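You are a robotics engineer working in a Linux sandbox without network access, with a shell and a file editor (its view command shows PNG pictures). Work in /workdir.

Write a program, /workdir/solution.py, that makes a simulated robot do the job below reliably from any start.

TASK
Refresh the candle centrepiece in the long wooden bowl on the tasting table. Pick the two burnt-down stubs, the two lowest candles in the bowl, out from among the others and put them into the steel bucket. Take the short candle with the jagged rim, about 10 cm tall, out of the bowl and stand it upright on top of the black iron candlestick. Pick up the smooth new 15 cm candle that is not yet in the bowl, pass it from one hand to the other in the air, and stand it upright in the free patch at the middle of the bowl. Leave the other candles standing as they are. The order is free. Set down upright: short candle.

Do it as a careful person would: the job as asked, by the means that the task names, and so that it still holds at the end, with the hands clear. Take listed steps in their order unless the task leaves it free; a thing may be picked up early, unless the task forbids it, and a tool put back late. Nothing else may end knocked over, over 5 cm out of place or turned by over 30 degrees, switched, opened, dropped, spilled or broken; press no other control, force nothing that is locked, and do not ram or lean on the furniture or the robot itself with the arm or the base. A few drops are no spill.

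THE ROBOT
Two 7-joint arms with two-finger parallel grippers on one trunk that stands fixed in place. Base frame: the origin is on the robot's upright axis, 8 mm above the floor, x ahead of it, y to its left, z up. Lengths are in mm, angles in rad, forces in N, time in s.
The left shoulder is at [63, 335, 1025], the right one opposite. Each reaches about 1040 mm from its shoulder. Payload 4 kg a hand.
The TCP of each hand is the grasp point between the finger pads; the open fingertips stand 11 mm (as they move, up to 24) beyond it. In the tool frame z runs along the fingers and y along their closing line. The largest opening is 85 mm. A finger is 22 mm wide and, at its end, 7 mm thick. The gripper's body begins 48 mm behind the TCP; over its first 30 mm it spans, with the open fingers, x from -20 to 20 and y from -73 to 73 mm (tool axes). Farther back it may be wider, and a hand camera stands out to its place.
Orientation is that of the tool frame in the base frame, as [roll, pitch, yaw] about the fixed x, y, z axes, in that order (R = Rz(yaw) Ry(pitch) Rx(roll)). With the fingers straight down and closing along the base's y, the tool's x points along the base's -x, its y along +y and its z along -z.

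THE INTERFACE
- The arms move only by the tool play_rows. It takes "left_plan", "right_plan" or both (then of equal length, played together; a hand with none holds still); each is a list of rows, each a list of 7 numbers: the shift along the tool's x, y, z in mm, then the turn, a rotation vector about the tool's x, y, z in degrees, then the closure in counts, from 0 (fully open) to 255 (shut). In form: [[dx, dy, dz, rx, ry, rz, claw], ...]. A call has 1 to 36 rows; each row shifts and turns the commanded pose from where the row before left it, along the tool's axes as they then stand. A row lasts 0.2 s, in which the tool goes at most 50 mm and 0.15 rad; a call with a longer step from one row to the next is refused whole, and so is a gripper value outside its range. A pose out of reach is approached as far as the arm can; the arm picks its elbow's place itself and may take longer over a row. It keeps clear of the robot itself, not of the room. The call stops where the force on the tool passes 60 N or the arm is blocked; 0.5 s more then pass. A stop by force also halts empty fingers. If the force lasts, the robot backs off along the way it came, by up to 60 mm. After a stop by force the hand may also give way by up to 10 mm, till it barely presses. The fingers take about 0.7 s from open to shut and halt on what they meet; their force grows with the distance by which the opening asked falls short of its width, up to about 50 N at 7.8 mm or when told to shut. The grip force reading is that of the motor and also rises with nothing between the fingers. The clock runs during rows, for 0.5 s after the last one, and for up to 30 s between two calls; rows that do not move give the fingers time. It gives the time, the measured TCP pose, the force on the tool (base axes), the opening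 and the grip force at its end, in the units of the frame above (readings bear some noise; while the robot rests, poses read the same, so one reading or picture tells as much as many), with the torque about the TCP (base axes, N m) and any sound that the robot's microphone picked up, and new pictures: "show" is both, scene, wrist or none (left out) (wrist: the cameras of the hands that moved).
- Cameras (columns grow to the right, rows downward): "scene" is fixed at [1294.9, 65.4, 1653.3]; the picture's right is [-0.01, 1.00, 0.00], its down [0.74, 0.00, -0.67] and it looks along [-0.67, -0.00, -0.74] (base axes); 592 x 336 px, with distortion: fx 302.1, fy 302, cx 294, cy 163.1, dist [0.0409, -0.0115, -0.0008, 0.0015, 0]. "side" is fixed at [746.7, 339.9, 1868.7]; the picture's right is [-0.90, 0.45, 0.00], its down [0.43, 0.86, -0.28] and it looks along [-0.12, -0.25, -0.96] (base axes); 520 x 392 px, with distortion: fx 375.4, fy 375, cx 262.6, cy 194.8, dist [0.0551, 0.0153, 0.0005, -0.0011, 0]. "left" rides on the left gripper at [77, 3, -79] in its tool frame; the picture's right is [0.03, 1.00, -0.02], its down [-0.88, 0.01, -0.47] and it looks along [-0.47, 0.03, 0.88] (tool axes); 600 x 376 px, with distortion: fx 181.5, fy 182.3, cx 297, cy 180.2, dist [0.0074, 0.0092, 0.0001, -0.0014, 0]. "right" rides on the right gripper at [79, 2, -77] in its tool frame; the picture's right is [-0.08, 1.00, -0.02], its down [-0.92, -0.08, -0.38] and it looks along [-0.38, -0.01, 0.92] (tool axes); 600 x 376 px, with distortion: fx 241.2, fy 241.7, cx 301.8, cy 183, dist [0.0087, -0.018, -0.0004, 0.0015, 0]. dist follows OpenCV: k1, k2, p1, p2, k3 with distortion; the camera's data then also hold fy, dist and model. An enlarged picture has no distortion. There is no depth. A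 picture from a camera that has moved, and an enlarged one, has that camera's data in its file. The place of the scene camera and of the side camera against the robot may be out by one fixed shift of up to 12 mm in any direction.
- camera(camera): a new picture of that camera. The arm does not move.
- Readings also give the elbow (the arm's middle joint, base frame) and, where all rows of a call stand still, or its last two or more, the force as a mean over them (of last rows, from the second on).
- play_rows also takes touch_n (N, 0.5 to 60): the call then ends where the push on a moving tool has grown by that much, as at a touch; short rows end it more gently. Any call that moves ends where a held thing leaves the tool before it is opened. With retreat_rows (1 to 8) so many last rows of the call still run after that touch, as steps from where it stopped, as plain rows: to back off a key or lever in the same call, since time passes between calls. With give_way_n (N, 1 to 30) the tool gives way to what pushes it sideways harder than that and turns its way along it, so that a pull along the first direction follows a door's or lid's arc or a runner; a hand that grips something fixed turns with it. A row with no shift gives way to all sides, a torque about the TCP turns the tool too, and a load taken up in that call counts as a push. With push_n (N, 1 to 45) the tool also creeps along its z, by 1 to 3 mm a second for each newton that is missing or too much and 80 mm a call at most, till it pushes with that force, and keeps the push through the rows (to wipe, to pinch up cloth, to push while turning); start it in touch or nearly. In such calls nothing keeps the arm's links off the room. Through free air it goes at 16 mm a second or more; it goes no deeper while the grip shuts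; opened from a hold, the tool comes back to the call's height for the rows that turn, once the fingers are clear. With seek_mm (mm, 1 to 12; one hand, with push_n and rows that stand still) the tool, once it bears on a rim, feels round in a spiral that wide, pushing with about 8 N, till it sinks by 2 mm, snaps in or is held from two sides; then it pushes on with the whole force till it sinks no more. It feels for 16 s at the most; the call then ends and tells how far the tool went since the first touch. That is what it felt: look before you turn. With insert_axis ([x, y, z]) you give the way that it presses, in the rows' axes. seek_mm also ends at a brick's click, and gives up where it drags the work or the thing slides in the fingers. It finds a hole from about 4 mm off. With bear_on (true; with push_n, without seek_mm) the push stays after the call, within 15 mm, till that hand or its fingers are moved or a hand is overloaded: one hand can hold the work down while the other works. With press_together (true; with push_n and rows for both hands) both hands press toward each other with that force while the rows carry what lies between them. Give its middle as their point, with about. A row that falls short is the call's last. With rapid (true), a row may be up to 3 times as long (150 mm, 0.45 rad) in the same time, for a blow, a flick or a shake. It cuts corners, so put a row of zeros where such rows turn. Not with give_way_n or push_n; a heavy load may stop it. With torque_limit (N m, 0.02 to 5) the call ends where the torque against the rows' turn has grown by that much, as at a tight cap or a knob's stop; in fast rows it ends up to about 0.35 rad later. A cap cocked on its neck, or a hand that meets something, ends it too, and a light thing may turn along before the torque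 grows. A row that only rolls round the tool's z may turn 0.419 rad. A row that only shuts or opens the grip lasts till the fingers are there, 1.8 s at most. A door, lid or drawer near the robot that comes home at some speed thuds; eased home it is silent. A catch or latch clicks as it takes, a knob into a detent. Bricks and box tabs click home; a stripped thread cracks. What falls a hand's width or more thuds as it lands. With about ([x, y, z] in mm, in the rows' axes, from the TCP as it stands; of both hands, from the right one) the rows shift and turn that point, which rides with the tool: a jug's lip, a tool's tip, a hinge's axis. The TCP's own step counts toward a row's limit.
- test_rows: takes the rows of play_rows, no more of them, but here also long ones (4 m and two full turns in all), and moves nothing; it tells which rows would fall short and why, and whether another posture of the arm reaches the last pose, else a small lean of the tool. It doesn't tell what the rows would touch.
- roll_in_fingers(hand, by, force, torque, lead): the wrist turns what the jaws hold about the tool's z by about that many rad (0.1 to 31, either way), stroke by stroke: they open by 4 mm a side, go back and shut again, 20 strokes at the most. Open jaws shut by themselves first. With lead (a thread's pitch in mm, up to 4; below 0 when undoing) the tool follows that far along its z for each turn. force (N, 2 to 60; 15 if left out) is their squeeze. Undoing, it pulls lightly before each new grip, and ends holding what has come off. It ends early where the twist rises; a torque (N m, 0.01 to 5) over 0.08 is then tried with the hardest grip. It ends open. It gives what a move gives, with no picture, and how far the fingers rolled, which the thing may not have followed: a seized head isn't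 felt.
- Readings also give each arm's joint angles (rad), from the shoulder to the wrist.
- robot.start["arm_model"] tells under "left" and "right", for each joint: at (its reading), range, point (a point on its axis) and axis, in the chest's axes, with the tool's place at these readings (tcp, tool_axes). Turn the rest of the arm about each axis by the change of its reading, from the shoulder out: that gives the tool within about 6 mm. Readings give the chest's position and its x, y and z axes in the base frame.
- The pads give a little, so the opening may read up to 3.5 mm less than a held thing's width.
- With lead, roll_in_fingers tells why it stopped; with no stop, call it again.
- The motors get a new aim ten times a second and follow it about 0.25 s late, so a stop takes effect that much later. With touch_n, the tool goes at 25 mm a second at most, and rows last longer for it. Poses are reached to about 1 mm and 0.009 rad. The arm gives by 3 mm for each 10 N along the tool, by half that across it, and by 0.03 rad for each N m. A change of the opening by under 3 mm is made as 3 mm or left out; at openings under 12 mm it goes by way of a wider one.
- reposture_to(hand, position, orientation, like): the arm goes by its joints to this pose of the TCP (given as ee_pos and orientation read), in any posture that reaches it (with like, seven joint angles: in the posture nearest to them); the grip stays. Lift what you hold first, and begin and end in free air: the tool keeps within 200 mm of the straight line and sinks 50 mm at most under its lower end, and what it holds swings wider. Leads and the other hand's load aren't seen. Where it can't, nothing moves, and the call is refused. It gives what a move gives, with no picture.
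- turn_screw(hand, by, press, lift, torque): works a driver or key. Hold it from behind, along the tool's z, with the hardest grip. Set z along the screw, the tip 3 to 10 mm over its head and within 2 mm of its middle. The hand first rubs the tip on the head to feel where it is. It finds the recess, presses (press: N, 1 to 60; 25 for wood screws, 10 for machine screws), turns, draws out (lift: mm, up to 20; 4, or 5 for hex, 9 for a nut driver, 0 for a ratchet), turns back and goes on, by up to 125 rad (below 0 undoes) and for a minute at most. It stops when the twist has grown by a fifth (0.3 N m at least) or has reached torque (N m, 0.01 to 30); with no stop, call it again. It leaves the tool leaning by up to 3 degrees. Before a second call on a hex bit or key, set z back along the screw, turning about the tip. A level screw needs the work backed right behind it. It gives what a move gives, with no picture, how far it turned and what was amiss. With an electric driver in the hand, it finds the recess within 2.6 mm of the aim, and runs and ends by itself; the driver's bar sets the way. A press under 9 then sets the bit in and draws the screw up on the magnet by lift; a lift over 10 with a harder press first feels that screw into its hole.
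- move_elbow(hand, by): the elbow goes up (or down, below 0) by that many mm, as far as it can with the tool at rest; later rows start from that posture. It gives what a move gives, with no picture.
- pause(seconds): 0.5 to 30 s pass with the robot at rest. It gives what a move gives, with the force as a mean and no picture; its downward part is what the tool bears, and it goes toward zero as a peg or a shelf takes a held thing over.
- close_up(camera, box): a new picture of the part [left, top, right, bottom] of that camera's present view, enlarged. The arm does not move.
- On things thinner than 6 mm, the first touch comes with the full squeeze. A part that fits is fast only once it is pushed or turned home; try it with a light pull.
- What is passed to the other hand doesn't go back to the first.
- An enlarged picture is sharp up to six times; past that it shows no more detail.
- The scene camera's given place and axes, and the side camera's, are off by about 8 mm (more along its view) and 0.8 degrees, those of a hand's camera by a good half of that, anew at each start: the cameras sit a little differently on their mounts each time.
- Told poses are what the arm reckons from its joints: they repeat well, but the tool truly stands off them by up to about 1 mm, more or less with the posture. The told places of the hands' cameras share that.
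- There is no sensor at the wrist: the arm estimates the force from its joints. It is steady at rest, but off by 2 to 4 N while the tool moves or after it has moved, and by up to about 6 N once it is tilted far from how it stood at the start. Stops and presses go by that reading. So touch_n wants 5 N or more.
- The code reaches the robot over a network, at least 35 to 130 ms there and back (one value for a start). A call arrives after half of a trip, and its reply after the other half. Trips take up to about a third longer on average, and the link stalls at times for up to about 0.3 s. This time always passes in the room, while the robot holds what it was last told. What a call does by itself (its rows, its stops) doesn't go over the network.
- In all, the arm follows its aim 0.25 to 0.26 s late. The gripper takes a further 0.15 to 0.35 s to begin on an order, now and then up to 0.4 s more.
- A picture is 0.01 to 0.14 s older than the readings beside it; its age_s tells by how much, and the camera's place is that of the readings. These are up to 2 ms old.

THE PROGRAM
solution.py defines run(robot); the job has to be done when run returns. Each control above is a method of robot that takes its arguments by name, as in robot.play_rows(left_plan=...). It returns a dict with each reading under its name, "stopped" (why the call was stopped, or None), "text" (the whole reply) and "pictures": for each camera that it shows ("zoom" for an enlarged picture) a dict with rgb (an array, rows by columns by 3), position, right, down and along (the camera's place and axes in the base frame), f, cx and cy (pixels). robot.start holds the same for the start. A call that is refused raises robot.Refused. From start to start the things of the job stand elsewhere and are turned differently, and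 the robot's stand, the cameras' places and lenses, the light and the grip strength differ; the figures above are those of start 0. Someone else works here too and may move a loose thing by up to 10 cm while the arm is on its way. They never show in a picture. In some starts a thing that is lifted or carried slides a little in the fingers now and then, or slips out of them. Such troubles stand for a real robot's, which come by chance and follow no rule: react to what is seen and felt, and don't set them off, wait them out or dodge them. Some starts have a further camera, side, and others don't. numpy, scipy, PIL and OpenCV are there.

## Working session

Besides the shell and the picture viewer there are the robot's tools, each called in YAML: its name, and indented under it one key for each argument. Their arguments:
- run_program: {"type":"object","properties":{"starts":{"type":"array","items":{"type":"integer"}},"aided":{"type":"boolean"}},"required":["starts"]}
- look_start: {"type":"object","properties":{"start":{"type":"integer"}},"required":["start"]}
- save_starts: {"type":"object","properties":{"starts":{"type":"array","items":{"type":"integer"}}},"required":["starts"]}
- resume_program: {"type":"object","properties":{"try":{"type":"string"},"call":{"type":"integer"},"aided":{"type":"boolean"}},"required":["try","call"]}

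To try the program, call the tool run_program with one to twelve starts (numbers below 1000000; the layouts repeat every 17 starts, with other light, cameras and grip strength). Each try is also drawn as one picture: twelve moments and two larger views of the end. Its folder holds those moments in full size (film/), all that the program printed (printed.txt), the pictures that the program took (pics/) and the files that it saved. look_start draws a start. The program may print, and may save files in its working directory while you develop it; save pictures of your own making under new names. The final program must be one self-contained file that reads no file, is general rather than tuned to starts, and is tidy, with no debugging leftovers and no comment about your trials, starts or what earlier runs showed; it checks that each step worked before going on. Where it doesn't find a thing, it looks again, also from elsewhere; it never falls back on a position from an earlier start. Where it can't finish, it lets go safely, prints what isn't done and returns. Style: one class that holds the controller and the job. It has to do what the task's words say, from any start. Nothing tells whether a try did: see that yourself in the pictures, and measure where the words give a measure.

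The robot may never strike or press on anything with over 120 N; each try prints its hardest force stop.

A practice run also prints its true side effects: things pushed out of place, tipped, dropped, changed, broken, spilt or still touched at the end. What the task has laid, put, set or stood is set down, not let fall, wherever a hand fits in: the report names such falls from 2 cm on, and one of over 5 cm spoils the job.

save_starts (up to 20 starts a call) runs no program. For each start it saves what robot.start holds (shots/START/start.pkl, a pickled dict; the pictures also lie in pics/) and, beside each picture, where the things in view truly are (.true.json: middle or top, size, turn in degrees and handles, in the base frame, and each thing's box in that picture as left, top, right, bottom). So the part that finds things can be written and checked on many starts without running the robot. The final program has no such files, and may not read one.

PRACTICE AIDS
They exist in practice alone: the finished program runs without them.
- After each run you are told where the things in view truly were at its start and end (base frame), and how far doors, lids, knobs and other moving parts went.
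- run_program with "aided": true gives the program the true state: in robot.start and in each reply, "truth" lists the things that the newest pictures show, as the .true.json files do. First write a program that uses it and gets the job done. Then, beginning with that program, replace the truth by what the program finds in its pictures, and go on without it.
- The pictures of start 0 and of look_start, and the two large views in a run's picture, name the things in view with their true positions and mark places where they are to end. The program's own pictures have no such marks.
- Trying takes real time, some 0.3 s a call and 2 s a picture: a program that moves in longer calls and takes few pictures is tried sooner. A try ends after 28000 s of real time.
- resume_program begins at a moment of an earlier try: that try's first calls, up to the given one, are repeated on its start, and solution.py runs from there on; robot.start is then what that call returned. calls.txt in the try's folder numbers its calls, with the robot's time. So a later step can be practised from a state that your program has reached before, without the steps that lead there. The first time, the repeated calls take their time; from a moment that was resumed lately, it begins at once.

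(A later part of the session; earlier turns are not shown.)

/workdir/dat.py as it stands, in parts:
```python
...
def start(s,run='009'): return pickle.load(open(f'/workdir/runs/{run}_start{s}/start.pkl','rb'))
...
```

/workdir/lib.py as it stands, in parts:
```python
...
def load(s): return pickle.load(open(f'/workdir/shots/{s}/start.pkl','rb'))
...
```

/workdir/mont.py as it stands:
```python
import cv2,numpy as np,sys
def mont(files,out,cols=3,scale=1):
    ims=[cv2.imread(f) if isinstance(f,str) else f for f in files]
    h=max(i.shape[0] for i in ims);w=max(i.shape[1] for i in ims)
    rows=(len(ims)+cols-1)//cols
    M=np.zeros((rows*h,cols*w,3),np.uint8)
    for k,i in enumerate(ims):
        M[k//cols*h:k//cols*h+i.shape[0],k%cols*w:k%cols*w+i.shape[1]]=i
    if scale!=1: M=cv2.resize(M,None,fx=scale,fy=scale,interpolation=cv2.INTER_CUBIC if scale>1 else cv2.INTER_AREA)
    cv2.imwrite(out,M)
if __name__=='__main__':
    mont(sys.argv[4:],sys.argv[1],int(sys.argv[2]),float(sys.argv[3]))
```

```bash
cd /workdir && cat src/d_seeing.py
```

```text
    # ---- seeing ----

    def look(self, hand, centre=None, reach=None):
        """A view of the hand's camera: the whole picture, or an enlarged one about a point."""
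        camera, (p, axes) = self.cameras[hand], self.pose(hand)
        if centre is None:
            picture = self.call("camera", camera=hand)["pictures"][hand]
        else:
            local, size = (centre - p) @ axes, np.array(camera["rgb"].shape[1::-1])
            half = np.clip(reach * pixels_per_mm(camera, local), 20, size / 2)
            middle = np.clip(project(camera, local), half, size - half)
            box = [int(edge) for edge in np.r_[middle - half, middle + half]]
            picture = self.call("close_up", camera=hand, box=box)["pictures"]["zoom"]
        view = {**view_of(picture), "hand": hand, "pose": (p, axes)}
        view["origin"] = view["origin"] + axes @ camera["shift"]
        return turned_view(view, camera["turn"])

    def gaze(self, hand, target, offset):
        """Go to that offset from the target, high up, and face it so that it shows past the fingers."""
        p = at(target[:2] + offset, self.cruise(hand))
        ahead = self.bearing(hand, p)
        way = target - self.drawn_in(hand, p, aim(ahead, 55)) - aim(ahead, 55) @ self.cameras[hand]["origin"]
        yaw = ahead + np.clip(np.degrees(np.arctan2(way[1], way[0])) - ahead, -25, 25)
        pitch = np.degrees(np.arctan2(-way[2], way @ aim(yaw, 0)[:, 2])) - 12
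        self.travel(hand, p, aim(yaw, np.clip(pitch, 35, 60)))

    def marks(self, hand, thing, reach):
        """Sightings of what may be the thing's mark, up to that far from where it should be."""
        mark, radius = mark_of(thing), thing["radius"]
        if thing["name"] in ("bucket", "candlestick"):
            view = self.look(hand, mark, reach + radius)
            radii = np.arange(0.92 * radius, 1.09 * radius, 1.0)
            circle = find_circle(view, mark, reach, radii, 1.25, rim=thing["name"] == "bucket")
            return [circle] if circle[2] > 0.36 else []
        others = np.array([mark_of(other) for other in self.things if other is not thing])
        return [wick for wick in find_wicks(self.look(hand, mark, reach + 20), mark)
                if norm(misses(rays_of([wick]), others)).min() > 8]

    def sight(self, hand, thing, reach=25):
        """Correct the thing's place by one picture. Tells whether it was seen."""
        for view, pixel, _ in sorted(self.marks(hand, thing, reach), key=lambda sighting: -sighting[2]):
            xy = on_level(view, ray(view, pixel), thing["mark"])[:2]
            if norm(xy - thing["xy"]) < reach:
                thing["xy"] = xy
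                return True
        return False

    def seek(self, thing, hand=None, viewpoints=VIEWPOINTS):
        """Find the thing, upright, near where it last was: look from several places till two agree."""
        hand, mark = hand or self.nearer_hand(thing["xy"]), mark_of(thing)
        self.park(OTHER[hand])
        sightings = []
        for offset in viewpoints:
            self.gaze(hand, mark, offset)
            sightings += self.marks(hand, thing, 120)
            found = triangulate(sightings, 4, lambda p: norm(p - mark) < 170 and abs(p[2] - mark[2]) < 14)
            if found:
                point = found[0][0]
                thing.update(xy=point[:2], mark=point[2], top=thing["top"] + point[2] - mark[2])
                return
        raise RuntimeError(f"the {thing['name']} is not to be seen standing")

    def locate_load(self, hand):
        """Measure, with the cameras of both hands, how the candle sits in the fingers."""
        load, (p, axes) = self.held[hand], self.pose(hand)
        wick = p + self.carried(hand, axes) + (load["thing"]["mark"] - load["thing"]["foot"]) * UP
        sightings = [sighting for eye in HANDS for sighting in find_wicks(self.look(eye, wick, 55), wick)]
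        for point, _ in triangulate(sightings, 4, lambda q: norm(q - wick) < 35)[:1]:
            load["hang"] += wick[2] - point[2]
            load["lead"] += (point - wick) @ np.cross(UP, axes[:, 1])

    def survey(self, attempt):
        """Find the table, the bowl and everything in and before it. Each attempt looks from other places."""
        views = []
        for hand in HANDS:
            lookout = self.shoulder[hand] + [420 - 30 * attempt, SIDE[hand] * (140 + 40 * attempt), 260]
            self.swing(hand, lookout, aim(0, 52))
            p, axes = self.pose(hand)
            self.cameras[hand]["shift"] += mount_error(self.look(hand, p - 8 * axes[:, 2], 55), p, axes)
            views.append(self.look(hand))
            for inward in (120, 300):
                self.move(hand, lookout - [0, SIDE[hand] * inward, 0])
                views.append(self.look(hand))
        grid = level_grid(np.array([900.0, 0, 0]), (400, 1300), 5)
        greys = [np.log(view["rgb"].mean(axis=2) + 20) for view in views]
        self.table = best_level(views, greys, grid, np.arange(600.0, 950, 4))
        self.ceiling = self.table + 340
        self.bowl = outline_of_sand(views, grid + (self.table + 50) * UP)

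        sightings, (across, along) = [], self.bowl["axes"].T
        stations = np.linspace(1, -1, 6) * (0.95 - 0.1 * attempt) * self.bowl["half"][1]
        for k, station in enumerate(stations):
            centre = self.bowl["xy"] + station * along + 30 * across
            hand = "left" if k < 2 or (k < 4 and centre[1] > 0) else "right"
            self.park(OTHER[hand])
            self.gaze(hand, at(centre, self.table + 160), (-240 if (k + attempt) % 2 else -140, 0))
            views.append(self.look(hand))
            for aside in (-190, 190):
                tile = at(centre + (np.clip(station + aside, stations[-1] + 140, stations[0] - 140) - station) * along,
                          self.table + 160)
                sightings += find_wicks(self.look(hand, tile, 125), tile)

        def in_bowl(p):
            return self.off_sand(p) < 20 and 50 < p[2] - self.table < 340

        turns = self.align_cameras([group for _, group in triangulate(sightings, 10, in_bowl)])
        views = [turned_view(view, turns[view["hand"]]) for view in views]
        sightings = [(turned_view(view, turns[view["hand"]]), *rest) for view, *rest in sightings]
        self.measure_bowl(views)
        self.name_candles([point for point, _ in triangulate(sightings, 4, in_bowl)])
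        self.bucket, self.stick, self.new = (self.discover(name, views) for name in ("bucket", "candlestick", "new candle"))
        self.ceiling = max(thing["top"] for thing in self.things)
        self.taker = self.nearer_hand(self.free_patch())

    def align_cameras(self, groups):
        """Turn each hand's camera so that the rays to every wick meet. Gives the turns."""
        def errors(turns):
            parts = [turns / 0.008]
            for group in groups:
                rays = rays_of([(turned_view(view, turns.reshape(2, 3)[HANDS.index(view["hand"])]), *rest)
                                for view, *rest in group])
                parts.append(misses(rays, meeting_point(rays)).ravel())
            return np.concatenate(parts)

        turns = dict(zip(HANDS, optimize.least_squares(errors, np.zeros(6), loss="soft_l1").x.reshape(2, 3)))
        for hand in HANDS:
            self.cameras[hand]["turn"] += turns[hand]
        return turns

    def measure_bowl(self, views):
        grid = level_grid(at(self.bowl["xy"], 0), (400, 900), 4)
        greys = [np.log(view["rgb"].mean(axis=2) + 20) for view in views]
        self.table = best_level(views, greys, grid, self.table + np.arange(-14, 15, 2))
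        sand = best_level(views, [0.1 * pale_parts(view) for view in views], grid, self.table + np.arange(20, 71, 2))
        self.bowl = {**outline_of_sand(views, grid + sand * UP), "sand": sand}
        if not 2.5 < self.bowl["half"][1] / self.bowl["half"][0] < 6:
            raise RuntimeError("the long bowl is not to be seen")

    def name_candles(self, wicks):
        """The two lowest candles in the bowl are the stubs, and the next is the jagged one."""
        sand = self.bowl["sand"]
        wicks = sorted((wick for wick in wicks if wick[2] > sand + 18), key=lambda wick: wick[2])
        names = itertools.chain(["stub", "stub", "jagged candle"], itertools.repeat("tall candle"))
        self.things = [make_thing(name, wick, sand) for name, wick in zip(names, wicks)]
        if len(wicks) < 5 or any(abs(low["top"] - sand - SIZES[low["name"]][0]) > 20 for low in self.things[:3]):
            raise RuntimeError("two stubs and a jagged candle are not to be seen in the bowl")
        self.stubs, self.jagged = self.things[:2], self.things[2]

    def discover(self, name, views):
        """Find a round thing on the table beside the bowl, and measure it from close by."""
        height, radius, sunk = SIZES[name]
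        centre, places = np.array([750, 0, self.table + height]), []
        for view in views:
            def allow(grid, view=view):
                free = self.off_sand(grid) > 50 + radius
                for thing in self.things:
                    free &= norm(grid[..., :2] - thing["xy"]) > thing["radius"] + radius - 15
                pale = sample(view, pale_parts(view), grid)[0] > 0.5
                return free & pale if name == "new candle" else free

            radii = radius * np.linspace(0.92, 1.08, 5)
            _, pixel, share = find_circle(view, centre, (400, 950), radii, 3.5, name == "bucket", allow)
            if share > 0.45:
                places.append((on_level(view, ray(view, pixel), centre[2]), share))
        while places:
            place = max(places, key=lambda a: sum(share ** 3 for b, share in places if norm(a[0] - b) < 30))[0]
            places = [other for other in places if norm(other[0] - place) > 30]
            thing = make_thing(name, place - sunk * UP, self.table)
            try:
                self.seek(thing, viewpoints=VIEWPOINTS[:4])
            except RuntimeError:
                continue
            self.things.append(thing)
            return thing
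        raise RuntimeError(f"the {name} is not to be seen")
```

```bash
cd /workdir && cat src/e_job.py; cat src/dev.py
```

```text
    # ---- planning ----

    def stand_off(self, p, axes):
        """Where the hand waits and looks before it goes in to p."""
        return p - 72 * axes[..., 2] + 12 * UP

    def bucket_axes(self, hand):
        """The steepest tool axes with which this hand gets over the bucket, and their pitch."""
        bucket = self.bucket
        for pitch in (89, 85, 80, 75, 70, 65, 60):
            axes = aim(self.bearing(hand, bucket["xy"]), pitch)
            if self.slack(hand, at(bucket["xy"], bucket["top"] + 85), axes) >= 0:
                return axes, pitch
        return None, 0

    def hold_of(self, thing):
        """How a candle is taken: the height on its axis, how far that lies beyond the TCP, the
        pitches allowed and the best one, and for each hand that may do it, a handicap."""
        if thing is self.new:
            return thing["top"] - 24, 4, range(18, 51, 4), 46, {OTHER[self.taker]: 0}
        if thing is self.jagged:
            seat = at(self.stick["xy"], self.stick["top"] + 90)
            hands = {h: 0 for h in HANDS if self.slack(h, seat, aim(self.bearing(h, seat), 27)) > 0}
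            return thing["foot"] + 60, 6, (18, 21, 24, 27), 24, hands
        steepest = {hand: self.bucket_axes(hand)[1] for hand in HANDS}
        hands = {hand: 0.6 * (89 - pitch) for hand, pitch in steepest.items() if pitch}
        return thing["top"] - 20, 7, range(26, 67, 4), 58, hands

    def plan_grasp(self, thing, xy=None, yaw_step=4):
        """The grasp with the most room, of a candle where it stands or where it might stand."""
        xy = thing["xy"] if xy is None else xy
        height, lead, pitches, best_pitch, hands = self.hold_of(thing)
        best = {"score": -np.inf, "room": -np.inf}
        for hand, handicap in hands.items():
            ahead = self.bearing(hand, xy)
            angles = np.array(list(itertools.product(range(-40, 41, yaw_step), pitches)))
            axes = np.array([aim(ahead + yaw, pitch) for yaw, pitch in angles])
            p = at(xy, height) - lead * axes[..., 2]
            ok = self.slack(hand, p + 30 * UP, axes) >= 0
            ok &= self.slack(hand, p, axes) >= 0
            if not ok.any():
                continue
            angles, axes, p = angles[ok], axes[ok], p[ok]
            wait = self.stand_off(p, axes)
            way = (p, (p + wait) / 2, wait, self.drawn_in(hand, p + 100 * UP, axes))
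            room = np.min([self.clearance(hand, q, axes, WIDE, thing) for q in way], axis=0)
            score = (np.minimum(room, 16) + 0.25 * np.minimum(room, 40) - handicap
                     - 0.08 * np.abs(angles[:, 0]) - 0.12 * np.abs(angles[:, 1] - best_pitch))
            for failed in thing.get("failed_yaws", []):
                score -= 5 * (np.abs(ahead + angles[:, 0] - failed) < 12)
            k = np.argmax(score)
            if score[k] > best["score"]:
                best = {"score": score[k], "room": room[k], "hand": hand, "p": p[k], "axes": axes[k],
                        "yaw": ahead + angles[k, 0], "pitch": angles[k, 1], "lead": lead}
        return best

    def plan_slide(self, stub):
        """A place on the sand, in free line from the stub, where the open hand fits round it."""
        best, best_score = None, -np.inf
        others = [thing for thing in self.things if thing is not stub]
        for way, angle in itertools.product((45, 75, 105), np.radians(np.arange(80, 281, 12))):
            xy = stub["xy"] + way * np.array([np.cos(angle), np.sin(angle)])
            line = np.linspace(stub["xy"], xy, 8)[2:]
            gap = min(norm(line - other["xy"]).min() - other["radius"] for other in others) - stub["radius"]
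            if gap > 8 and self.off_sand(xy) < -stub["radius"] - 28:
                score = self.plan_grasp(stub, xy, yaw_step=10)["score"] + 0.2 * min(gap, 25) - 0.02 * way
                if score > best_score:
                    best, best_score = xy, score
        if best is None:
            raise RuntimeError(f"there is no free place to slide the {stub['name']} to")
        return best

    def plan_hook(self, stub, goal):
        """Hand and tool axes for drawing the stub along by a shut fingertip in its hollow, and
        the TCP's offset from the middle of that hollow."""
        corners = np.array([(x, y, 24.0) for x in (-10, 10) for y in (-7, 7)])
        floor, best = stub["top"] - 16, {"score": -np.inf, "room": -np.inf}
        for hand in HANDS:
            ahead = self.bearing(hand, stub["xy"])
            angles = np.array(list(itertools.product(range(-39, 40, 3), range(18, 55, 3), (-65, -45, 45, 65))))
            axes = np.array([aim(ahead + yaw, pitch, roll) for yaw, pitch, roll in angles])
            tips = corners @ axes.transpose(0, 2, 1)
            lowest = tips[np.arange(len(tips)), tips[..., 2].argmin(axis=1)]
            left = np.cross(UP, axes[..., 2])
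            left /= norm(left)[:, None]
            offset = -13 * np.sign(angles[:, 2:]) * left - 4 * np.cross(left, UP) - lowest
            ok = self.slack(hand, at(stub["xy"], floor) + offset, axes) >= 0
            if not ok.any():
                continue
            angles, axes, offset = angles[ok], axes[ok], offset[ok]
            way = [at(xy, floor) + offset for xy in np.linspace(stub["xy"], goal, 4)]
            way.append(self.stand_off(way[0] + 25 * UP, axes))
            room = np.min([self.clearance(hand, p, axes, 0.0, stub) for p in way], axis=0)
            score = np.minimum(room, 16) + 0.25 * angles[:, 1] - 0.04 * np.abs(angles[:, 0])
            k = np.argmax(score)
            if score[k] > best["score"]:
                best = {"score": score[k], "room": room[k], "hand": hand, "axes": axes[k], "offset": offset[k]}
        if best["room"] < 2:
            raise RuntimeError(f"no hand gets at the {stub['name']}")
        return best["hand"], best["axes"], best["offset"]

    def free_patch(self):
        """The point of the bowl's middle part that is farthest from the candles."""
        bowl = self.bowl
        line = bowl["xy"] + np.arange(-130, 131, 2)[:, None] * bowl["axes"][:, 1] - 10 * bowl["axes"][:, 0]
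        gaps = [norm(line - thing["xy"]) - thing["radius"] for thing in self.things if thing is not self.new]
        return at(line[np.argmax(np.min(gaps, axis=0))], bowl["sand"])

    # ---- taking and setting down ----

    def close_in(self, hand, thing, p, axes):
        """Go to the stand-off of p and look at the thing. Gives p corrected by what is seen, or
        None if the thing is no longer where the move was planned for."""
        expected, wait = thing["xy"], self.stand_off(p, axes)
        self.park(OTHER[hand])
        self.travel(hand, wait, axes)
        if self.sight(hand, thing, 110) and norm(thing["xy"] - expected) > 15:
            return None
        if self.move(hand, wait, axes, step=5, touch=12) and norm(self.pose(hand)[0] - wait) > 10:
            return None
        if self.sight(hand, thing) and norm(thing["xy"] - expected) < 10:
            return p + at(thing["xy"] - expected, 0)
        return None

    def slide_clear(self, stub):
        """Draw a hemmed-in stub away from the tall candles."""
        goal = self.plan_slide(stub)
        hand, axes, offset = self.plan_hook(stub, goal)
        over = self.close_in(hand, stub, at(stub["xy"], stub["top"] + 12) + offset, axes)
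        if over is not None:
            self.fingers(hand, 0.0)
            self.move(hand, over, axes, step=12)
            self.move(hand, over - 32 * UP, axes, step=2.5, touch=7)
            self.move(hand, at(goal + offset[:2], self.pose(hand)[0][2] + 0.5), axes, step=6)
            self.move(hand, self.pose(hand)[0] + 45 * UP, axes, step=15)
            stub["xy"] = goal
        self.rise(hand)
        self.fingers(hand, WIDE)

    def pick(self, thing):
        """Take a standing candle and lift it. Gives the hand that holds it."""
        for hand, load in self.held.items():
            if load and load["thing"] is thing:
                return hand
        for _ in range(ATTEMPTS):
            self.seek(thing)
            grasp = self.plan_grasp(thing)
            if grasp["room"] < 9 and thing["name"] == "stub":
                self.slide_clear(thing)
                continue
            if grasp["room"] < 2:
                raise RuntimeError(f"no hand gets at the {thing['name']}")
            hand, axes = grasp["hand"], grasp["axes"]
            p = self.close_in(hand, thing, grasp["p"], axes)
            if p is None:
                continue
            wait, expected = self.stand_off(p, axes), thing["xy"]
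            self.move(hand, wait + 0.15 * (p - wait), axes, step=6)
            if self.move(hand, p, axes, step=5, touch=7) and norm(self.pose(hand)[0] - p) > 5:
                thing.setdefault("failed_yaws", []).append(grasp["yaw"])
            elif self.sight(hand, thing) and norm(thing["xy"] - expected) < 8:
                self.grip(hand, thing, at(thing["xy"], thing["foot"]))
                self.move(hand, self.drawn_in(hand, p + 6 * UP, axes), axes, step=6)
                self.move(hand, self.drawn_in(hand, self.pose(hand)[0] + 65 * UP, axes), axes, step=14)
                return hand
            self.move(hand, wait, axes, step=12)
        raise RuntimeError(f"the {thing['name']} could not be taken")

    def carry(self, hand, foot):
        """Bring the held candle upright over the point foot."""
        axes = aim(self.bearing(hand, foot), self.held[hand]["pitch"])
        self.travel(hand, foot - self.carried(hand, axes), axes)

    def lower(self, hand, foot):
        """Lower the held candle onto the point foot, till it is felt to stand."""
        axes = aim(self.bearing(hand, foot), self.held[hand]["pitch"])
        p = foot - self.carried(hand, axes)
        self.move(hand, self.drawn_in(hand, p + 40 * UP, axes), axes, step=20)
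        self.move(hand, p + 25 * UP, axes, step=5, touch=9)
        if not self.move(hand, p - 20 * UP, axes, step=2.5, touch=7):
            raise RuntimeError(f"the {self.held[hand]['thing']['name']} met nothing to stand on")

    def let_go(self, hand, foot):
        """Leave the held candle standing on the point foot."""
        stand_at(self.held[hand]["thing"], foot)
        self.release(hand)
        p, axes = self.pose(hand)
        self.move(hand, p - 80 * axes[:, 2], step=12)
        self.rise(hand)

    # ---- the job ----

    def discard(self, stub):
        """Put a stub into the bucket."""
        hand, bucket = self.pick(stub), self.bucket
        for _ in range(ATTEMPTS):
            axes, _ = self.bucket_axes(hand)
            if axes is None:
                raise RuntimeError(f"the bucket is out of the {hand} hand's reach")
            self.travel(hand, mark_of(bucket), axes)
            self.move(hand, mark_of(bucket) - 85 * axes[:, 2], axes, step=24)
            if self.sight(hand, bucket):
                mouth = mark_of(bucket)
                self.move(hand, mouth - 75 * axes[:, 2], axes, step=12)
                self.move(hand, mouth + KNUCKLE_DEPTH * axes[:, 2], axes, step=5, touch=6)
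                if self.pose(hand)[0][2] < mouth[2] - 5:
                    break
            self.seek(bucket, hand)
        else:
            raise RuntimeError("the stub does not go into the bucket")
        self.release(hand, self.held[hand]["width"] + 5)
        self.move(hand, mouth + 15 * axes[:, 2], axes, step=6)
        self.fingers(hand, WIDE)
        self.move(hand, mouth - 85 * axes[:, 2], axes, step=15)
        self.things = [thing for thing in self.things if thing is not stub]
        self.seek(bucket, hand)

    def hand_over(self, giver, taker):
        """Pass the new candle, upright, from one hand to the other above the table."""
        candle, load = self.new, self.held[giver]
        offered, taking = aim(-60 * SIDE[giver], load["pitch"]), aim(60 * SIDE[giver], 16)
        waist = (candle["top"] - candle["foot"]) / 2 * UP - 3 * taking[:, 2]
        self.park(taker)
        self.travel(giver, np.array([620, np.clip(candle["xy"][1], -120, 120), self.cruise(giver)]), offered)
        p, _ = self.pose(giver)
        self.swing(taker, p + self.carried(giver, offered) + waist - 150 * taking[:, 2] + 30 * UP, taking)
        self.locate_load(giver)
        foot = p + self.carried(giver, offered)
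        self.move(taker, foot + waist - 72 * taking[:, 2], taking, step=20)
        self.move(taker, foot + waist, taking, step=5, touch=7)
        if norm(self.pose(taker)[0] - foot - waist) > 6:
            self.move(taker, foot + waist - 120 * taking[:, 2], taking, step=15)
            raise RuntimeError("the taking hand did not get round the candle")
        self.grip(taker, candle, foot)
        self.release(giver)
        self.move(giver, self.drawn_in(giver, p - 100 * offered[:, 2], offered), offered, step=15)
        self.locate_load(taker)

    def renew(self):
        """Stand the new candle in the bowl's middle, by way of the other hand."""
        taker = self.taker
        if not self.held[taker]:
            self.hand_over(self.pick(self.new), taker)
        self.park(OTHER[taker])
        foot = self.free_patch()
        axes = aim(self.bearing(taker, foot), self.held[taker]["pitch"])
        p = foot - self.carried(taker, axes)
        nearer = self.drawn_in(taker, p, axes) - p
        foot += nearer * min(1, 36 / max(norm(nearer), 1))
        self.carry(taker, foot)
        self.lower(taker, foot)
        self.let_go(taker, foot)
        self.seek(self.new, taker)

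    def mount_jagged(self):
        """Stand the jagged candle on the candlestick. It hides the plate, so the other hand watches."""
        hand, stick = self.pick(self.jagged), self.stick
        watcher = OTHER[hand]
        for attempt in range(ATTEMPTS):
            plate = mark_of(stick)
            self.carry(hand, plate)
            self.gaze(watcher, plate, (-60 - 25 * attempt, 290 * SIDE[watcher]))
            if self.sight(watcher, stick, 120) and norm(mark_of(stick) - plate) < 30:
                plate = mark_of(stick)
                self.lower(hand, plate)
                if self.sight(watcher, stick, 10):
                    break
            self.rise(hand)
            self.park(watcher)
        else:
            raise RuntimeError("the candlestick is not to be seen")
        self.let_go(hand, plate)
        self.seek(self.jagged, hand)

    def run(self):
        self.survey(0)
        for stub in sorted(self.stubs, key=lambda stub: -self.plan_grasp(stub)["score"]):
            self.discard(stub)
        self.renew()
        self.mount_jagged()
        for hand in HANDS:
            self.park(hand)


import pickle, traceback
np.set_printoptions(precision=1, suppress=True, linewidth=200)
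NAMES = {'stub': 'candle stub', 'jagged candle': 'short ragged candle', 'new candle': 'new pillar candle', 'bucket': 'steel spittoon', 'candlestick': 'iron candlestick'}
class Dev(Centrepiece):
    def say(s, *a):
        s.log.append(' '.join(str(x) for x in a))
    def call(s, control, **a):
        r = super().call(control, **a)
        if 'truth' in r: s.tr = r['truth']
        if control in ('play_rows', 'reposture_to'):
            h = a.get('hand') or ('left' if 'left_plan' in a else 'right')
            s.say(control[:4], h[0], r['t'], r[h+'_ee_pos'], 'o', r[h+'_opening'], 'F', r[h+'_contact_force'], 'q', np.round(r[h+'_joint angles'],1).tolist(), int(r[h+'_elbow'][2]), 'T' if 'touch_n' in a else '', ('STOP ' + r['stopped'][:150]) if r['stopped'] else '', [('SOUND', v) for k, v in r.items() if 'sound' in k or 'heard' in k] or '')
        return r
    def look(s, hand, centre=None, reach=None):
        v = super().look(hand, centre, reach)
        tag = '/'.join(f.name for f in traceback.extract_stack()[:-1] if hasattr(Centrepiece, f.name) and f.name != 'run')
        s.pics.append(dict(v, rgb=v['rgb'].round().astype(np.uint8), tag=tag, centre=centre, reach=reach, truth=s.tr, t=s.state['t']))
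        return v
    def err(s, th):
        c = [t for t in s.tr if t['name'] == NAMES.get(th['name']) and 'centre' in t]
        if not c: return f"{mark_of(th)}"
        t = min(c, key=lambda t: norm(np.array(t['centre'][:2])-th['xy']))
        return f"{mark_of(th)} err {at(th['xy'], th['top'])-at(t['centre'], t.get('foot_top_z', [0, 0])[1])} tilt {t.get('tilt')}"
    def sight(s, hand, thing, reach=25):
        r = super().sight(hand, thing, reach); s.say('SIGHT', len(s.pics)-1, thing['name'], reach, s.err(thing) if r else 'NOT SEEN'); return r
    def seek(s, thing, *a, **k):
        n = len(s.pics)
        try: super().seek(thing, *a, **k); s.say('SEEK', n, len(s.pics)-n, thing['name'], s.err(thing))
        except RuntimeError as e: s.say('SEEK', n, len(s.pics)-n, 'FAILED', e, mark_of(thing)); raise
    def locate_load(s, hand):
        l = s.held[hand]; a = l['hang'], l['lead']; super().locate_load(hand); p, R = s.pose(hand)
        t = [at(t['centre'], t['foot_top_z'][0])-p-s.carried(hand, R) for t in s.tr if t['name'] == NAMES[l['thing']['name']] and 'foot_top_z' in t]
        s.say('LOAD', len(s.pics)-2, np.array(a), np.array([l['hang'], l['lead']]), 'err', t)
    def survey(s, attempt):
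        try: super().survey(attempt)
        finally:
            s.tr = s.robot.start.get('truth', [])
            s.say('SURVEY table', s.table, s.bowl and {k: v for k, v in s.bowl.items() if k != 'axes'}, [(c['shift'], 1000*c['turn']) for c in s.cameras.values()])
            for t in s.tr:
                if 'middle' in t['name'] and s.bowl and 'sand' in s.bowl: s.say('SURVEY err', at(s.bowl['xy'], s.bowl['sand'])-t['top'], s.table+45-t['top'][2], round((np.degrees(np.arctan2(*s.bowl['axes'][::-1, 0]))-t['yaw']) % 360-180, 1), 'patch', s.things and s.free_patch()-t['top'])
            for th in s.things: s.say('THING', th['name'], round(th['top']-th['foot']), s.err(th))
        if SURVEY_ONLY: raise KeyboardInterrupt
    def plan_grasp(s, thing, xy=None, **k):
        g = super().plan_grasp(thing, xy, **k)
        if xy is None: s.say('PLAN', thing['name'], *[f"{k} {v if k == 'hand' else round(float(v), 1)}" for k, v in g.items() if k not in ('p', 'axes')])
        return g
    def plan_hook(s, stub, goal):
        r = super().plan_hook(stub, goal); s.say('HOOK', r[0], goal-stub['xy'], np.degrees([np.arctan2(r[1][1, 2], r[1][0, 2]), np.arcsin(-r[1][2, 2])]), r[2]); return r
def run(robot):
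    global print
    j = Dev(robot); j.pics = []; j.log = []; j.tr = robot.start.get('truth', []); say = print
    print = lambda *a: (j.say('PRINT', *a), say(*a))
    try: j.run(); j.say('END')
    except KeyboardInterrupt: pass
    except Exception as e: j.say('FAIL', traceback.format_exc()); say('FAIL', e); j.look('left'); j.look('right')
    pickle.dump(j.pics, open('pics.pkl', 'wb')); pickle.dump(robot.start, open('start.pkl', 'wb')); open('log.txt', 'w').write('\n'.join(j.log)+'\n')
```

```bash
cd /workdir && ls && ls runs | tail -20 && cat an.py lg.sh pk.py dat.py && python3 an.py runs/013_*
```

```text
an.py
dat.py
dump.py
e1.py
e2.py
e3.py
e4.py
lg.sh
lib.py
mk.sh
mont.py
mount009.pkl
pics
pk.py
runs
shots
solution.py
src
src_old1
start0
t1.py
t10.py
t11.py
t12.py
t13.py
t14.py
t2.py
t3.py
t4.py
t5.py
t6.py
t7.py
t8.py
t9.py
v
xcore.py
009_start12
009_start16
009_start2
009_start3
009_start8
009_start9
010_start16
011_start16
012_start0
012_start2
012_start8
012_start9
013_start16
013_start21
013_start22
013_start23
013_start24
013_start27
013_start8
013_start9
import sys,re,pickle,numpy as np
for d in sys.argv[1:]:
    L=open(d+'/log.txt').read().splitlines(); out=[]
    for i,l in enumerate(L):
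        l2=re.sub(r'\s+',' ',re.sub(r' q \[[^]]*\] \d+','',l)).replace(', ',',')
        if l.startswith(('SIGHT','SEEK','THING')):
            m=re.search(r'err \[([^]]*)\]',l); e=np.array(m.group(1).split(),float) if m else np.zeros(3)
            if 'NOT SEEN' in l or 'FAILED' in l or np.abs(e).max()>5.5 or (l.startswith('SEEK') and int(l.split()[2])>2): out.append(l2)
        elif l.startswith(('PRINT','FAIL','END')) or 'Error' in l: out.append(l2)
        elif l.startswith('LOAD'): out.append(l2.replace('array',''))
        elif 'SOUND' in l and 'thud' not in l or ('STOP' in l and ' T STOP' not in l) or 'blocked' in l: out.append(l2[:220])
    print('==',d,'hooks',sum(l.startswith('HOOK') for l in L),'plans',[' '.join(l.split()[k] for k in (1,-9,-7,-3)).replace('left','L').replace('right','R') for l in L if l.startswith('PLAN')][2:],'touch stops',sum(' T STOP' in l for l in L),'things',sum(l.startswith('THING') for l in L))
    for l in out: print('  ',l[:230])
for d in "$@"; do echo "== $d"; grep -E "^[A-Z]|STOP|SOUND|Error" $d/log.txt | grep -vE "${SKIP:-^XX}" | sed -e 's/ q \[[^]]*\] [0-9]* / /;s/stopped in row//;s/(.* hand): the force on the tool changed.*//;s/array//g;s/np.float64//g' -e "s/, /,/g;s/'//g;s/\.0\b//g;s/  */ /g" | cut -c1-${W:-200}; done
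import pickle,sys
from mont import mont
P=pickle.load(open(sys.argv[1]+'/pics.pkl','rb'))
idx=eval(sys.argv[2]) if len(sys.argv)>2 else range(len(P))
print(len(P))
mont([P[i]['rgb'][...,::-1] for i in idx],'v/a.png',int(sys.argv[3]) if len(sys.argv)>3 else 3,float(sys.argv[4]) if len(sys.argv)>4 else 1)
import pickle, numpy as np, cv2
from mont import mont
RUNS=[0,1,2,3,8,9,12,16]
def pics(s,run='009'): return pickle.load(open(f'/workdir/runs/{run}_start{s}/pics.pkl','rb'))
def start(s,run='009'): return pickle.load(open(f'/workdir/runs/{run}_start{s}/start.pkl','rb'))
np.set_printoptions(precision=1, suppress=True, linewidth=200)
exec(open('/workdir/src/a_head.py').read()+open('/workdir/src/b_vision.py').read())
def bgr(v): return np.clip(v['rgb'][...,::-1],0,255).astype(np.uint8).copy()
== runs/013_start16 hooks 1 plans ['stub 21.7 R 58.0', 'stub -4.5 R 30.0', 'stub 23.5 R 58.0', 'new 79.1 L 46.0', 'jagged 43.0 R 24.0'] touch stops 2 things 11
   LOAD 57 [123.3 2.8] [123.2 2.1] err [([-0.5,-0.9,-6.3])]
   LOAD 59 [72.4 2.9] [72.4 2.9] err [([-0. ,-1.1,-6. ])]
   SEEK 70 6 jagged candle [ 616.7 -147.9 1036.9] err [ 0.7 -0.9 1.9] tilt 0
   END
== runs/013_start21 hooks 1 plans ['stub 23.1 L 46.0', 'stub -14.4 L 26.0', 'stub 12.1 L 38.0', 'new 100.3 L 46.0', 'jagged 42.0 R 24.0'] touch stops 3 things 11
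   LOAD 57 [128.5 2.4] [130.3 2.7] err [([-0.2,1. ,-2.3])]
   LOAD 59 [76.6 4.2] [76.6 4.2] err [([ 0.9,0.5,-1.5])]
   SEEK 70 3 jagged candle [ 595.9 39. 1038.5] err [ 1.9 -1. -0.5] tilt 0
   END
== runs/013_start22 hooks 2 plans ['stub 31.8 L 54.0', 'stub -3.2 L 30.0', 'stub -4.2 L 34.0', 'stub 20.1 L 38.0', 'new 94.9 L 46.0', 'jagged 40.1 L 27.0'] touch stops 3 things 12
   LOAD 61 [126.7 2.1] [125.9 1.8] err [([-0. ,-1. ,-4.9])]
   LOAD 63 [75. 4.2] [75.9 5.1] err [([ 0.3,-0.9,-3.8])]
   END
== runs/013_start23 hooks 1 plans ['stub 21.8 L 50.0', 'stub -7.2 R 26.0', 'stub 16.7 L 46.0', 'new 89.8 L 46.0', 'jagged 41.3 R 24.0'] touch stops 2 things 12
   LOAD 57 [123.6 1.9] [121.9 2.1] err [([-0.1,0.1,-6.8])]
   LOAD 59 [73.6 2.8] [74.2 2.4] err [([-0.7,0.3,-7.1])]
   END
== runs/013_start24 hooks 1 plans ['stub 18.7 L 58.0', 'stub -3.1 L 30.0', 'stub 13.6 L 46.0', 'new 100.9 L 46.0', 'jagged 40.5 R 24.0'] touch stops 3 things 12
   LOAD 57 [126.6 2.1] [124.4 2.2] err [([ 0.7,0.9,-2.2])]
   LOAD 59 [75.5 2.9] [74.7 2.9] err [([ 0.5,1.6,-3.8])]
   END
== runs/013_start27 hooks 1 plans ['stub 25.3 L 42.0', 'stub -15.7 R 30.0', 'stub 27.6 L 42.0', 'new 84.1 L 46.0', 'jagged 39.4 R 24.0'] touch stops 3 things 12
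   LOAD 57 [126.1 3.4] [125.3 3.8] err [([-0.1,-0.7,-5. ])]
   LOAD 59 [74.6 2.8] [74.6 2.8] err [([ 0. ,0.7,-4.3])]
   END
== runs/013_start8 hooks 1 plans ['stub 22.1 L 58.0', 'stub -7.0 L 34.0', 'stub 18.2 L 38.0', 'new 118.4 R 46.0', 'jagged 36.8 L 27.0'] touch stops 2 things 12
   LOAD 57 [126.4 2.2] [125. 2.3] err [([-0.5,-0.4,-3.8])]
   LOAD 59 [74.5 2.8] [73.8 2.9] err [([-0.2,0.2,-3.2])]
   END
== runs/013_start9 hooks 1 plans ['stub 17.4 R 58.0', 'stub -4.5 R 38.0', 'stub 19.1 R 50.0', 'new 36.4 L 22.0', 'jagged 39.5 R 27.0'] touch stops 2 things 12
   LOAD 57 [124.6 3. ] [124.6 3. ] err [([-0.8,1. ,-0.3])]
   LOAD 59 [75. 2.5] [75. 2.5] err [([ 0.9,0.8,-0.8])]
   END
```

```bash
cd /workdir && for s in 16 21 22; do grep -E "^(THING|SURVEY)" runs/013_start$s/log.txt | cut -c1-200; python3 -c "
import pickle
s=pickle.load(open('runs/013_start$s/start.pkl','rb'))
for t in s['truth']: print('   ',{k:v for k,v in t.items() if k in ('name','centre','top','size','foot_top_z')})
"; done; ls runs/013_start16 runs/013_start16/film
```

```text
SURVEY table 768.0 {'xy': array([ 943.9, -513.6]), 'half': array([126.1, 464.6]), 'sand': np.float64(812.0)} [(array([-3.5,  3.9,  1.6]), array([-2.3,  2. ,  8.4])), (array([ 0.6,  4.7, -5.9]), array(
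SURVEY err [ -0.1 -40.6   5. ] 6.0 -0.6 patch [-6.9 10.   5. ]
THING stub 47 [1006.9 -227.9  844.3] err [3.9 0.1 0.3] tilt 0
THING stub 59 [ 924.9 -175.7  855.8] err [ 0.9 -0.7  3.8] tilt 0
THING jagged candle 99 [984.4 -90.3 877.4] err [ 2.4 -2.3  0.4] tilt 0
THING tall candle 122 [ 929.4 -658.   924.1]
THING tall candle 137 [ 898.7 -801.1  938.6]
THING tall candle 159 [ 918.  -321.   961.1]
THING tall candle 180 [1045.1 -338.4  982.4]
THING tall candle 183 [ 989.8 -594.5  985.2]
THING bucket 148 [659.6 111.7 915.8] err [ 0.6 -0.3  1.8] tilt 0
THING candlestick 199 [ 614.5 -148.4  967.1] err [0.5 1.6 2.1] tilt 0
THING new candle 146 [ 604.9 -408.5  908.8] err [0.9 0.5 1.8] tilt 0
    {'name': 'candle stub', 'centre': [924.0, -175.0, 837.0], 'size': [74.0, 75.0, 60.0], 'foot_top_z': [807.0, 867.0]}
    {'name': 'steel spittoon', 'centre': [659.0, 112.0, 838.0], 'size': [160.0, 156.0, 152.0], 'foot_top_z': [762.0, 914.0]}
    {'name': 'candle stub', 'centre': [1003.0, -228.0, 833.0], 'size': [76.0, 77.0, 52.0], 'foot_top_z': [807.0, 859.0]}
    {'name': 'short ragged candle', 'centre': [982.0, -88.0, 859.0], 'size': [79.0, 74.0, 104.0], 'foot_top_z': [807.0, 911.0]}
    {'name': 'iron candlestick', 'centre': [614.0, -150.0, 863.0], 'size': [99.0, 99.0, 203.0], 'foot_top_z': [762.0, 965.0]}
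    {'name': 'new pillar candle', 'centre': [604.0, -409.0, 837.0], 'size': [74.0, 74.0, 150.0], 'foot_top_z': [762.0, 912.0]}
    {'name': "dough bowl's middle", 'top': [944.0, -473.0, 807.0], 'size': [170.0, 150.0]}
SURVEY table 766.0 {'xy': array([ 923.1, -327.6]), 'half': array([125.5, 466.2]), 'sand': np.float64(812.0)} [(array([0.2, 5.5, 2.9]), array([-3.8, -1.6, -4.6])), (array([1.2, 2.5, 2.3]), array([ 1.2,
SURVEY err [  0.1 -41.6   1. ] 0.0 -0.9 patch [-7.3 10.8  1. ]
THING stub 48 [983.6 -59.2 844.5] err [ 1.6 -2.2 -3.5] tilt 0
THING stub 61 [887.9  19.1 857.9] err [0.9 0.1 1.9] tilt 0
THING jagged candle 102 [941.6  88.9 880.4] err [ 2.6 -1.1 -0.6] tilt 0
THING tall candle 126 [ 910.8 -471.2  927.8]
THING tall candle 140 [ 881.9 -614.6  942. ]
THING tall candle 161 [ 895.3 -134.3  963.2]
THING tall candle 182 [1022.9 -150.   984.5]
THING tall candle 186 [ 970.6 -406.7  988.2]
THING bucket 152 [638.5 283.5 918. ] err [1.5 0.5 0. ] tilt 0
THING candlestick 203 [592.6  36.3 969.1] err [ 1.6 -0.7  0.1] tilt 0
THING new candle 151 [ 592.9 -229.9  911.6] err [0.9 0.1 0.6] tilt 0
    {'name': 'candle stub', 'centre': [887.0, 19.0, 841.0], 'size': [74.0, 75.0, 60.0], 'foot_top_z': [811.0, 871.0]}
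    {'name': 'steel spittoon', 'centre': [637.0, 283.0, 842.0], 'size': [160.0, 156.0, 152.0], 'foot_top_z': [766.0, 918.0]}
    {'name': 'candle stub', 'centre': [982.0, -57.0, 837.0], 'size': [76.0, 77.0, 52.0], 'foot_top_z': [811.0, 863.0]}
    {'name': 'short ragged candle', 'centre': [939.0, 90.0, 863.0], 'size': [79.0, 74.0, 104.0], 'foot_top_z': [811.0, 915.0]}
    {'name': 'iron candlestick', 'centre': [591.0, 37.0, 867.0], 'size': [99.0, 99.0, 203.0], 'foot_top_z': [766.0, 969.0]}
    {'name': 'new pillar candle', 'centre': [592.0, -230.0, 841.0], 'size': [74.0, 74.0, 150.0], 'foot_top_z': [766.0, 916.0]}
    {'name': "dough bowl's middle", 'top': [923.0, -286.0, 811.0], 'size': [170.0, 150.0]}
SURVEY table 762.0 {'xy': array([ 950.2, -229.7]), 'half': array([124.7, 463.9]), 'sand': np.float64(808.0)} [(array([-3.9, -1.6, 12.5]), array([-8.1,  2.3,  5.4])), (array([-3.5,  0.4,  3.5]), array(
SURVEY err [  0.2 -39.7   5. ] 4.0 -0.5 patch [-8.6 10.5  5. ]
THING stub 48 [1009.    53.5  840.8] err [ 2.  -1.5 -0.2] tilt 0
THING stub 60 [909.7 120.1 852.8] err [0.7 0.1 3.8] tilt 0
THING jagged candle 101 [975.1 189.5 874.8] err [ 2.1 -1.5  0.8] tilt 0
THING tall candle 118 [1015.7 -585.6  916.4]
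THING tall candle 123 [ 941.9 -374.8  921.4]
THING tall candle 138 [ 916.  -518.5  935.9]
THING tall candle 160 [918.6 -39.  957.7]
THING tall candle 181 [1046.   -51.7  979.1]
THING tall candle 183 [1000.2 -309.3  981.4]
THING bucket 148 [616.9 384.8 909.9] err [ 1.9  0.8 -1.1] tilt 0
THING candlestick 201 [618.4 113.8 963.3] err [1.4 0.8 2.3] tilt 0
THING new candle 149 [ 614.2 -139.   906.2] err [0.2 1.  3.2] tilt 0
    {'name': 'candle stub', 'centre': [909.0, 120.0, 834.0], 'size': [74.0, 75.0, 60.0], 'foot_top_z': [804.0, 864.0]}
    {'name': 'steel spittoon', 'centre': [615.0, 384.0, 835.0], 'size': [160.0, 156.0, 152.0], 'foot_top_z': [758.0, 911.0]}
    {'name': 'candle stub', 'centre': [1007.0, 55.0, 830.0], 'size': [76.0, 77.0, 52.0], 'foot_top_z': [804.0, 856.0]}
    {'name': 'short ragged candle', 'centre': [973.0, 191.0, 856.0], 'size': [79.0, 74.0, 104.0], 'foot_top_z': [804.0, 908.0]}
    {'name': 'iron candlestick', 'centre': [617.0, 113.0, 860.0], 'size': [99.0, 99.0, 203.0], 'foot_top_z': [758.0, 961.0]}
    {'name': 'new pillar candle', 'centre': [614.0, -140.0, 833.0], 'size': [74.0, 74.0, 150.0], 'foot_top_z': [758.0, 908.0]}
    {'name': "dough bowl's middle", 'top': [950.0, -190.0, 803.0], 'size': [170.0, 150.0]}
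runs/013_start16:
calls.txt
film
film.png
log.txt
pics
pics.pkl
printed.txt
solution.py
start.pkl

runs/013_start16/film:
00_0s.png
01_25s.png
02_46s.png
03_75s.png
04_102s.png
05_123s.png
06_156s.png
07_192s.png
08_246s.png
09_307s.png
10_359s.png
11_440s.png
```

```bash
cd /workdir && python3 -c "
import cv2,glob
from mont import mont
ims=[cv2.imread(glob.glob(f'shots/{s}/pics/*scene.png')[0]) for s in (0,8,9,16)]
mont(ims,'v/a.png',2,1)
"; cat runs/013_start16/printed.txt | tail -20
```

```text
(no output)
```

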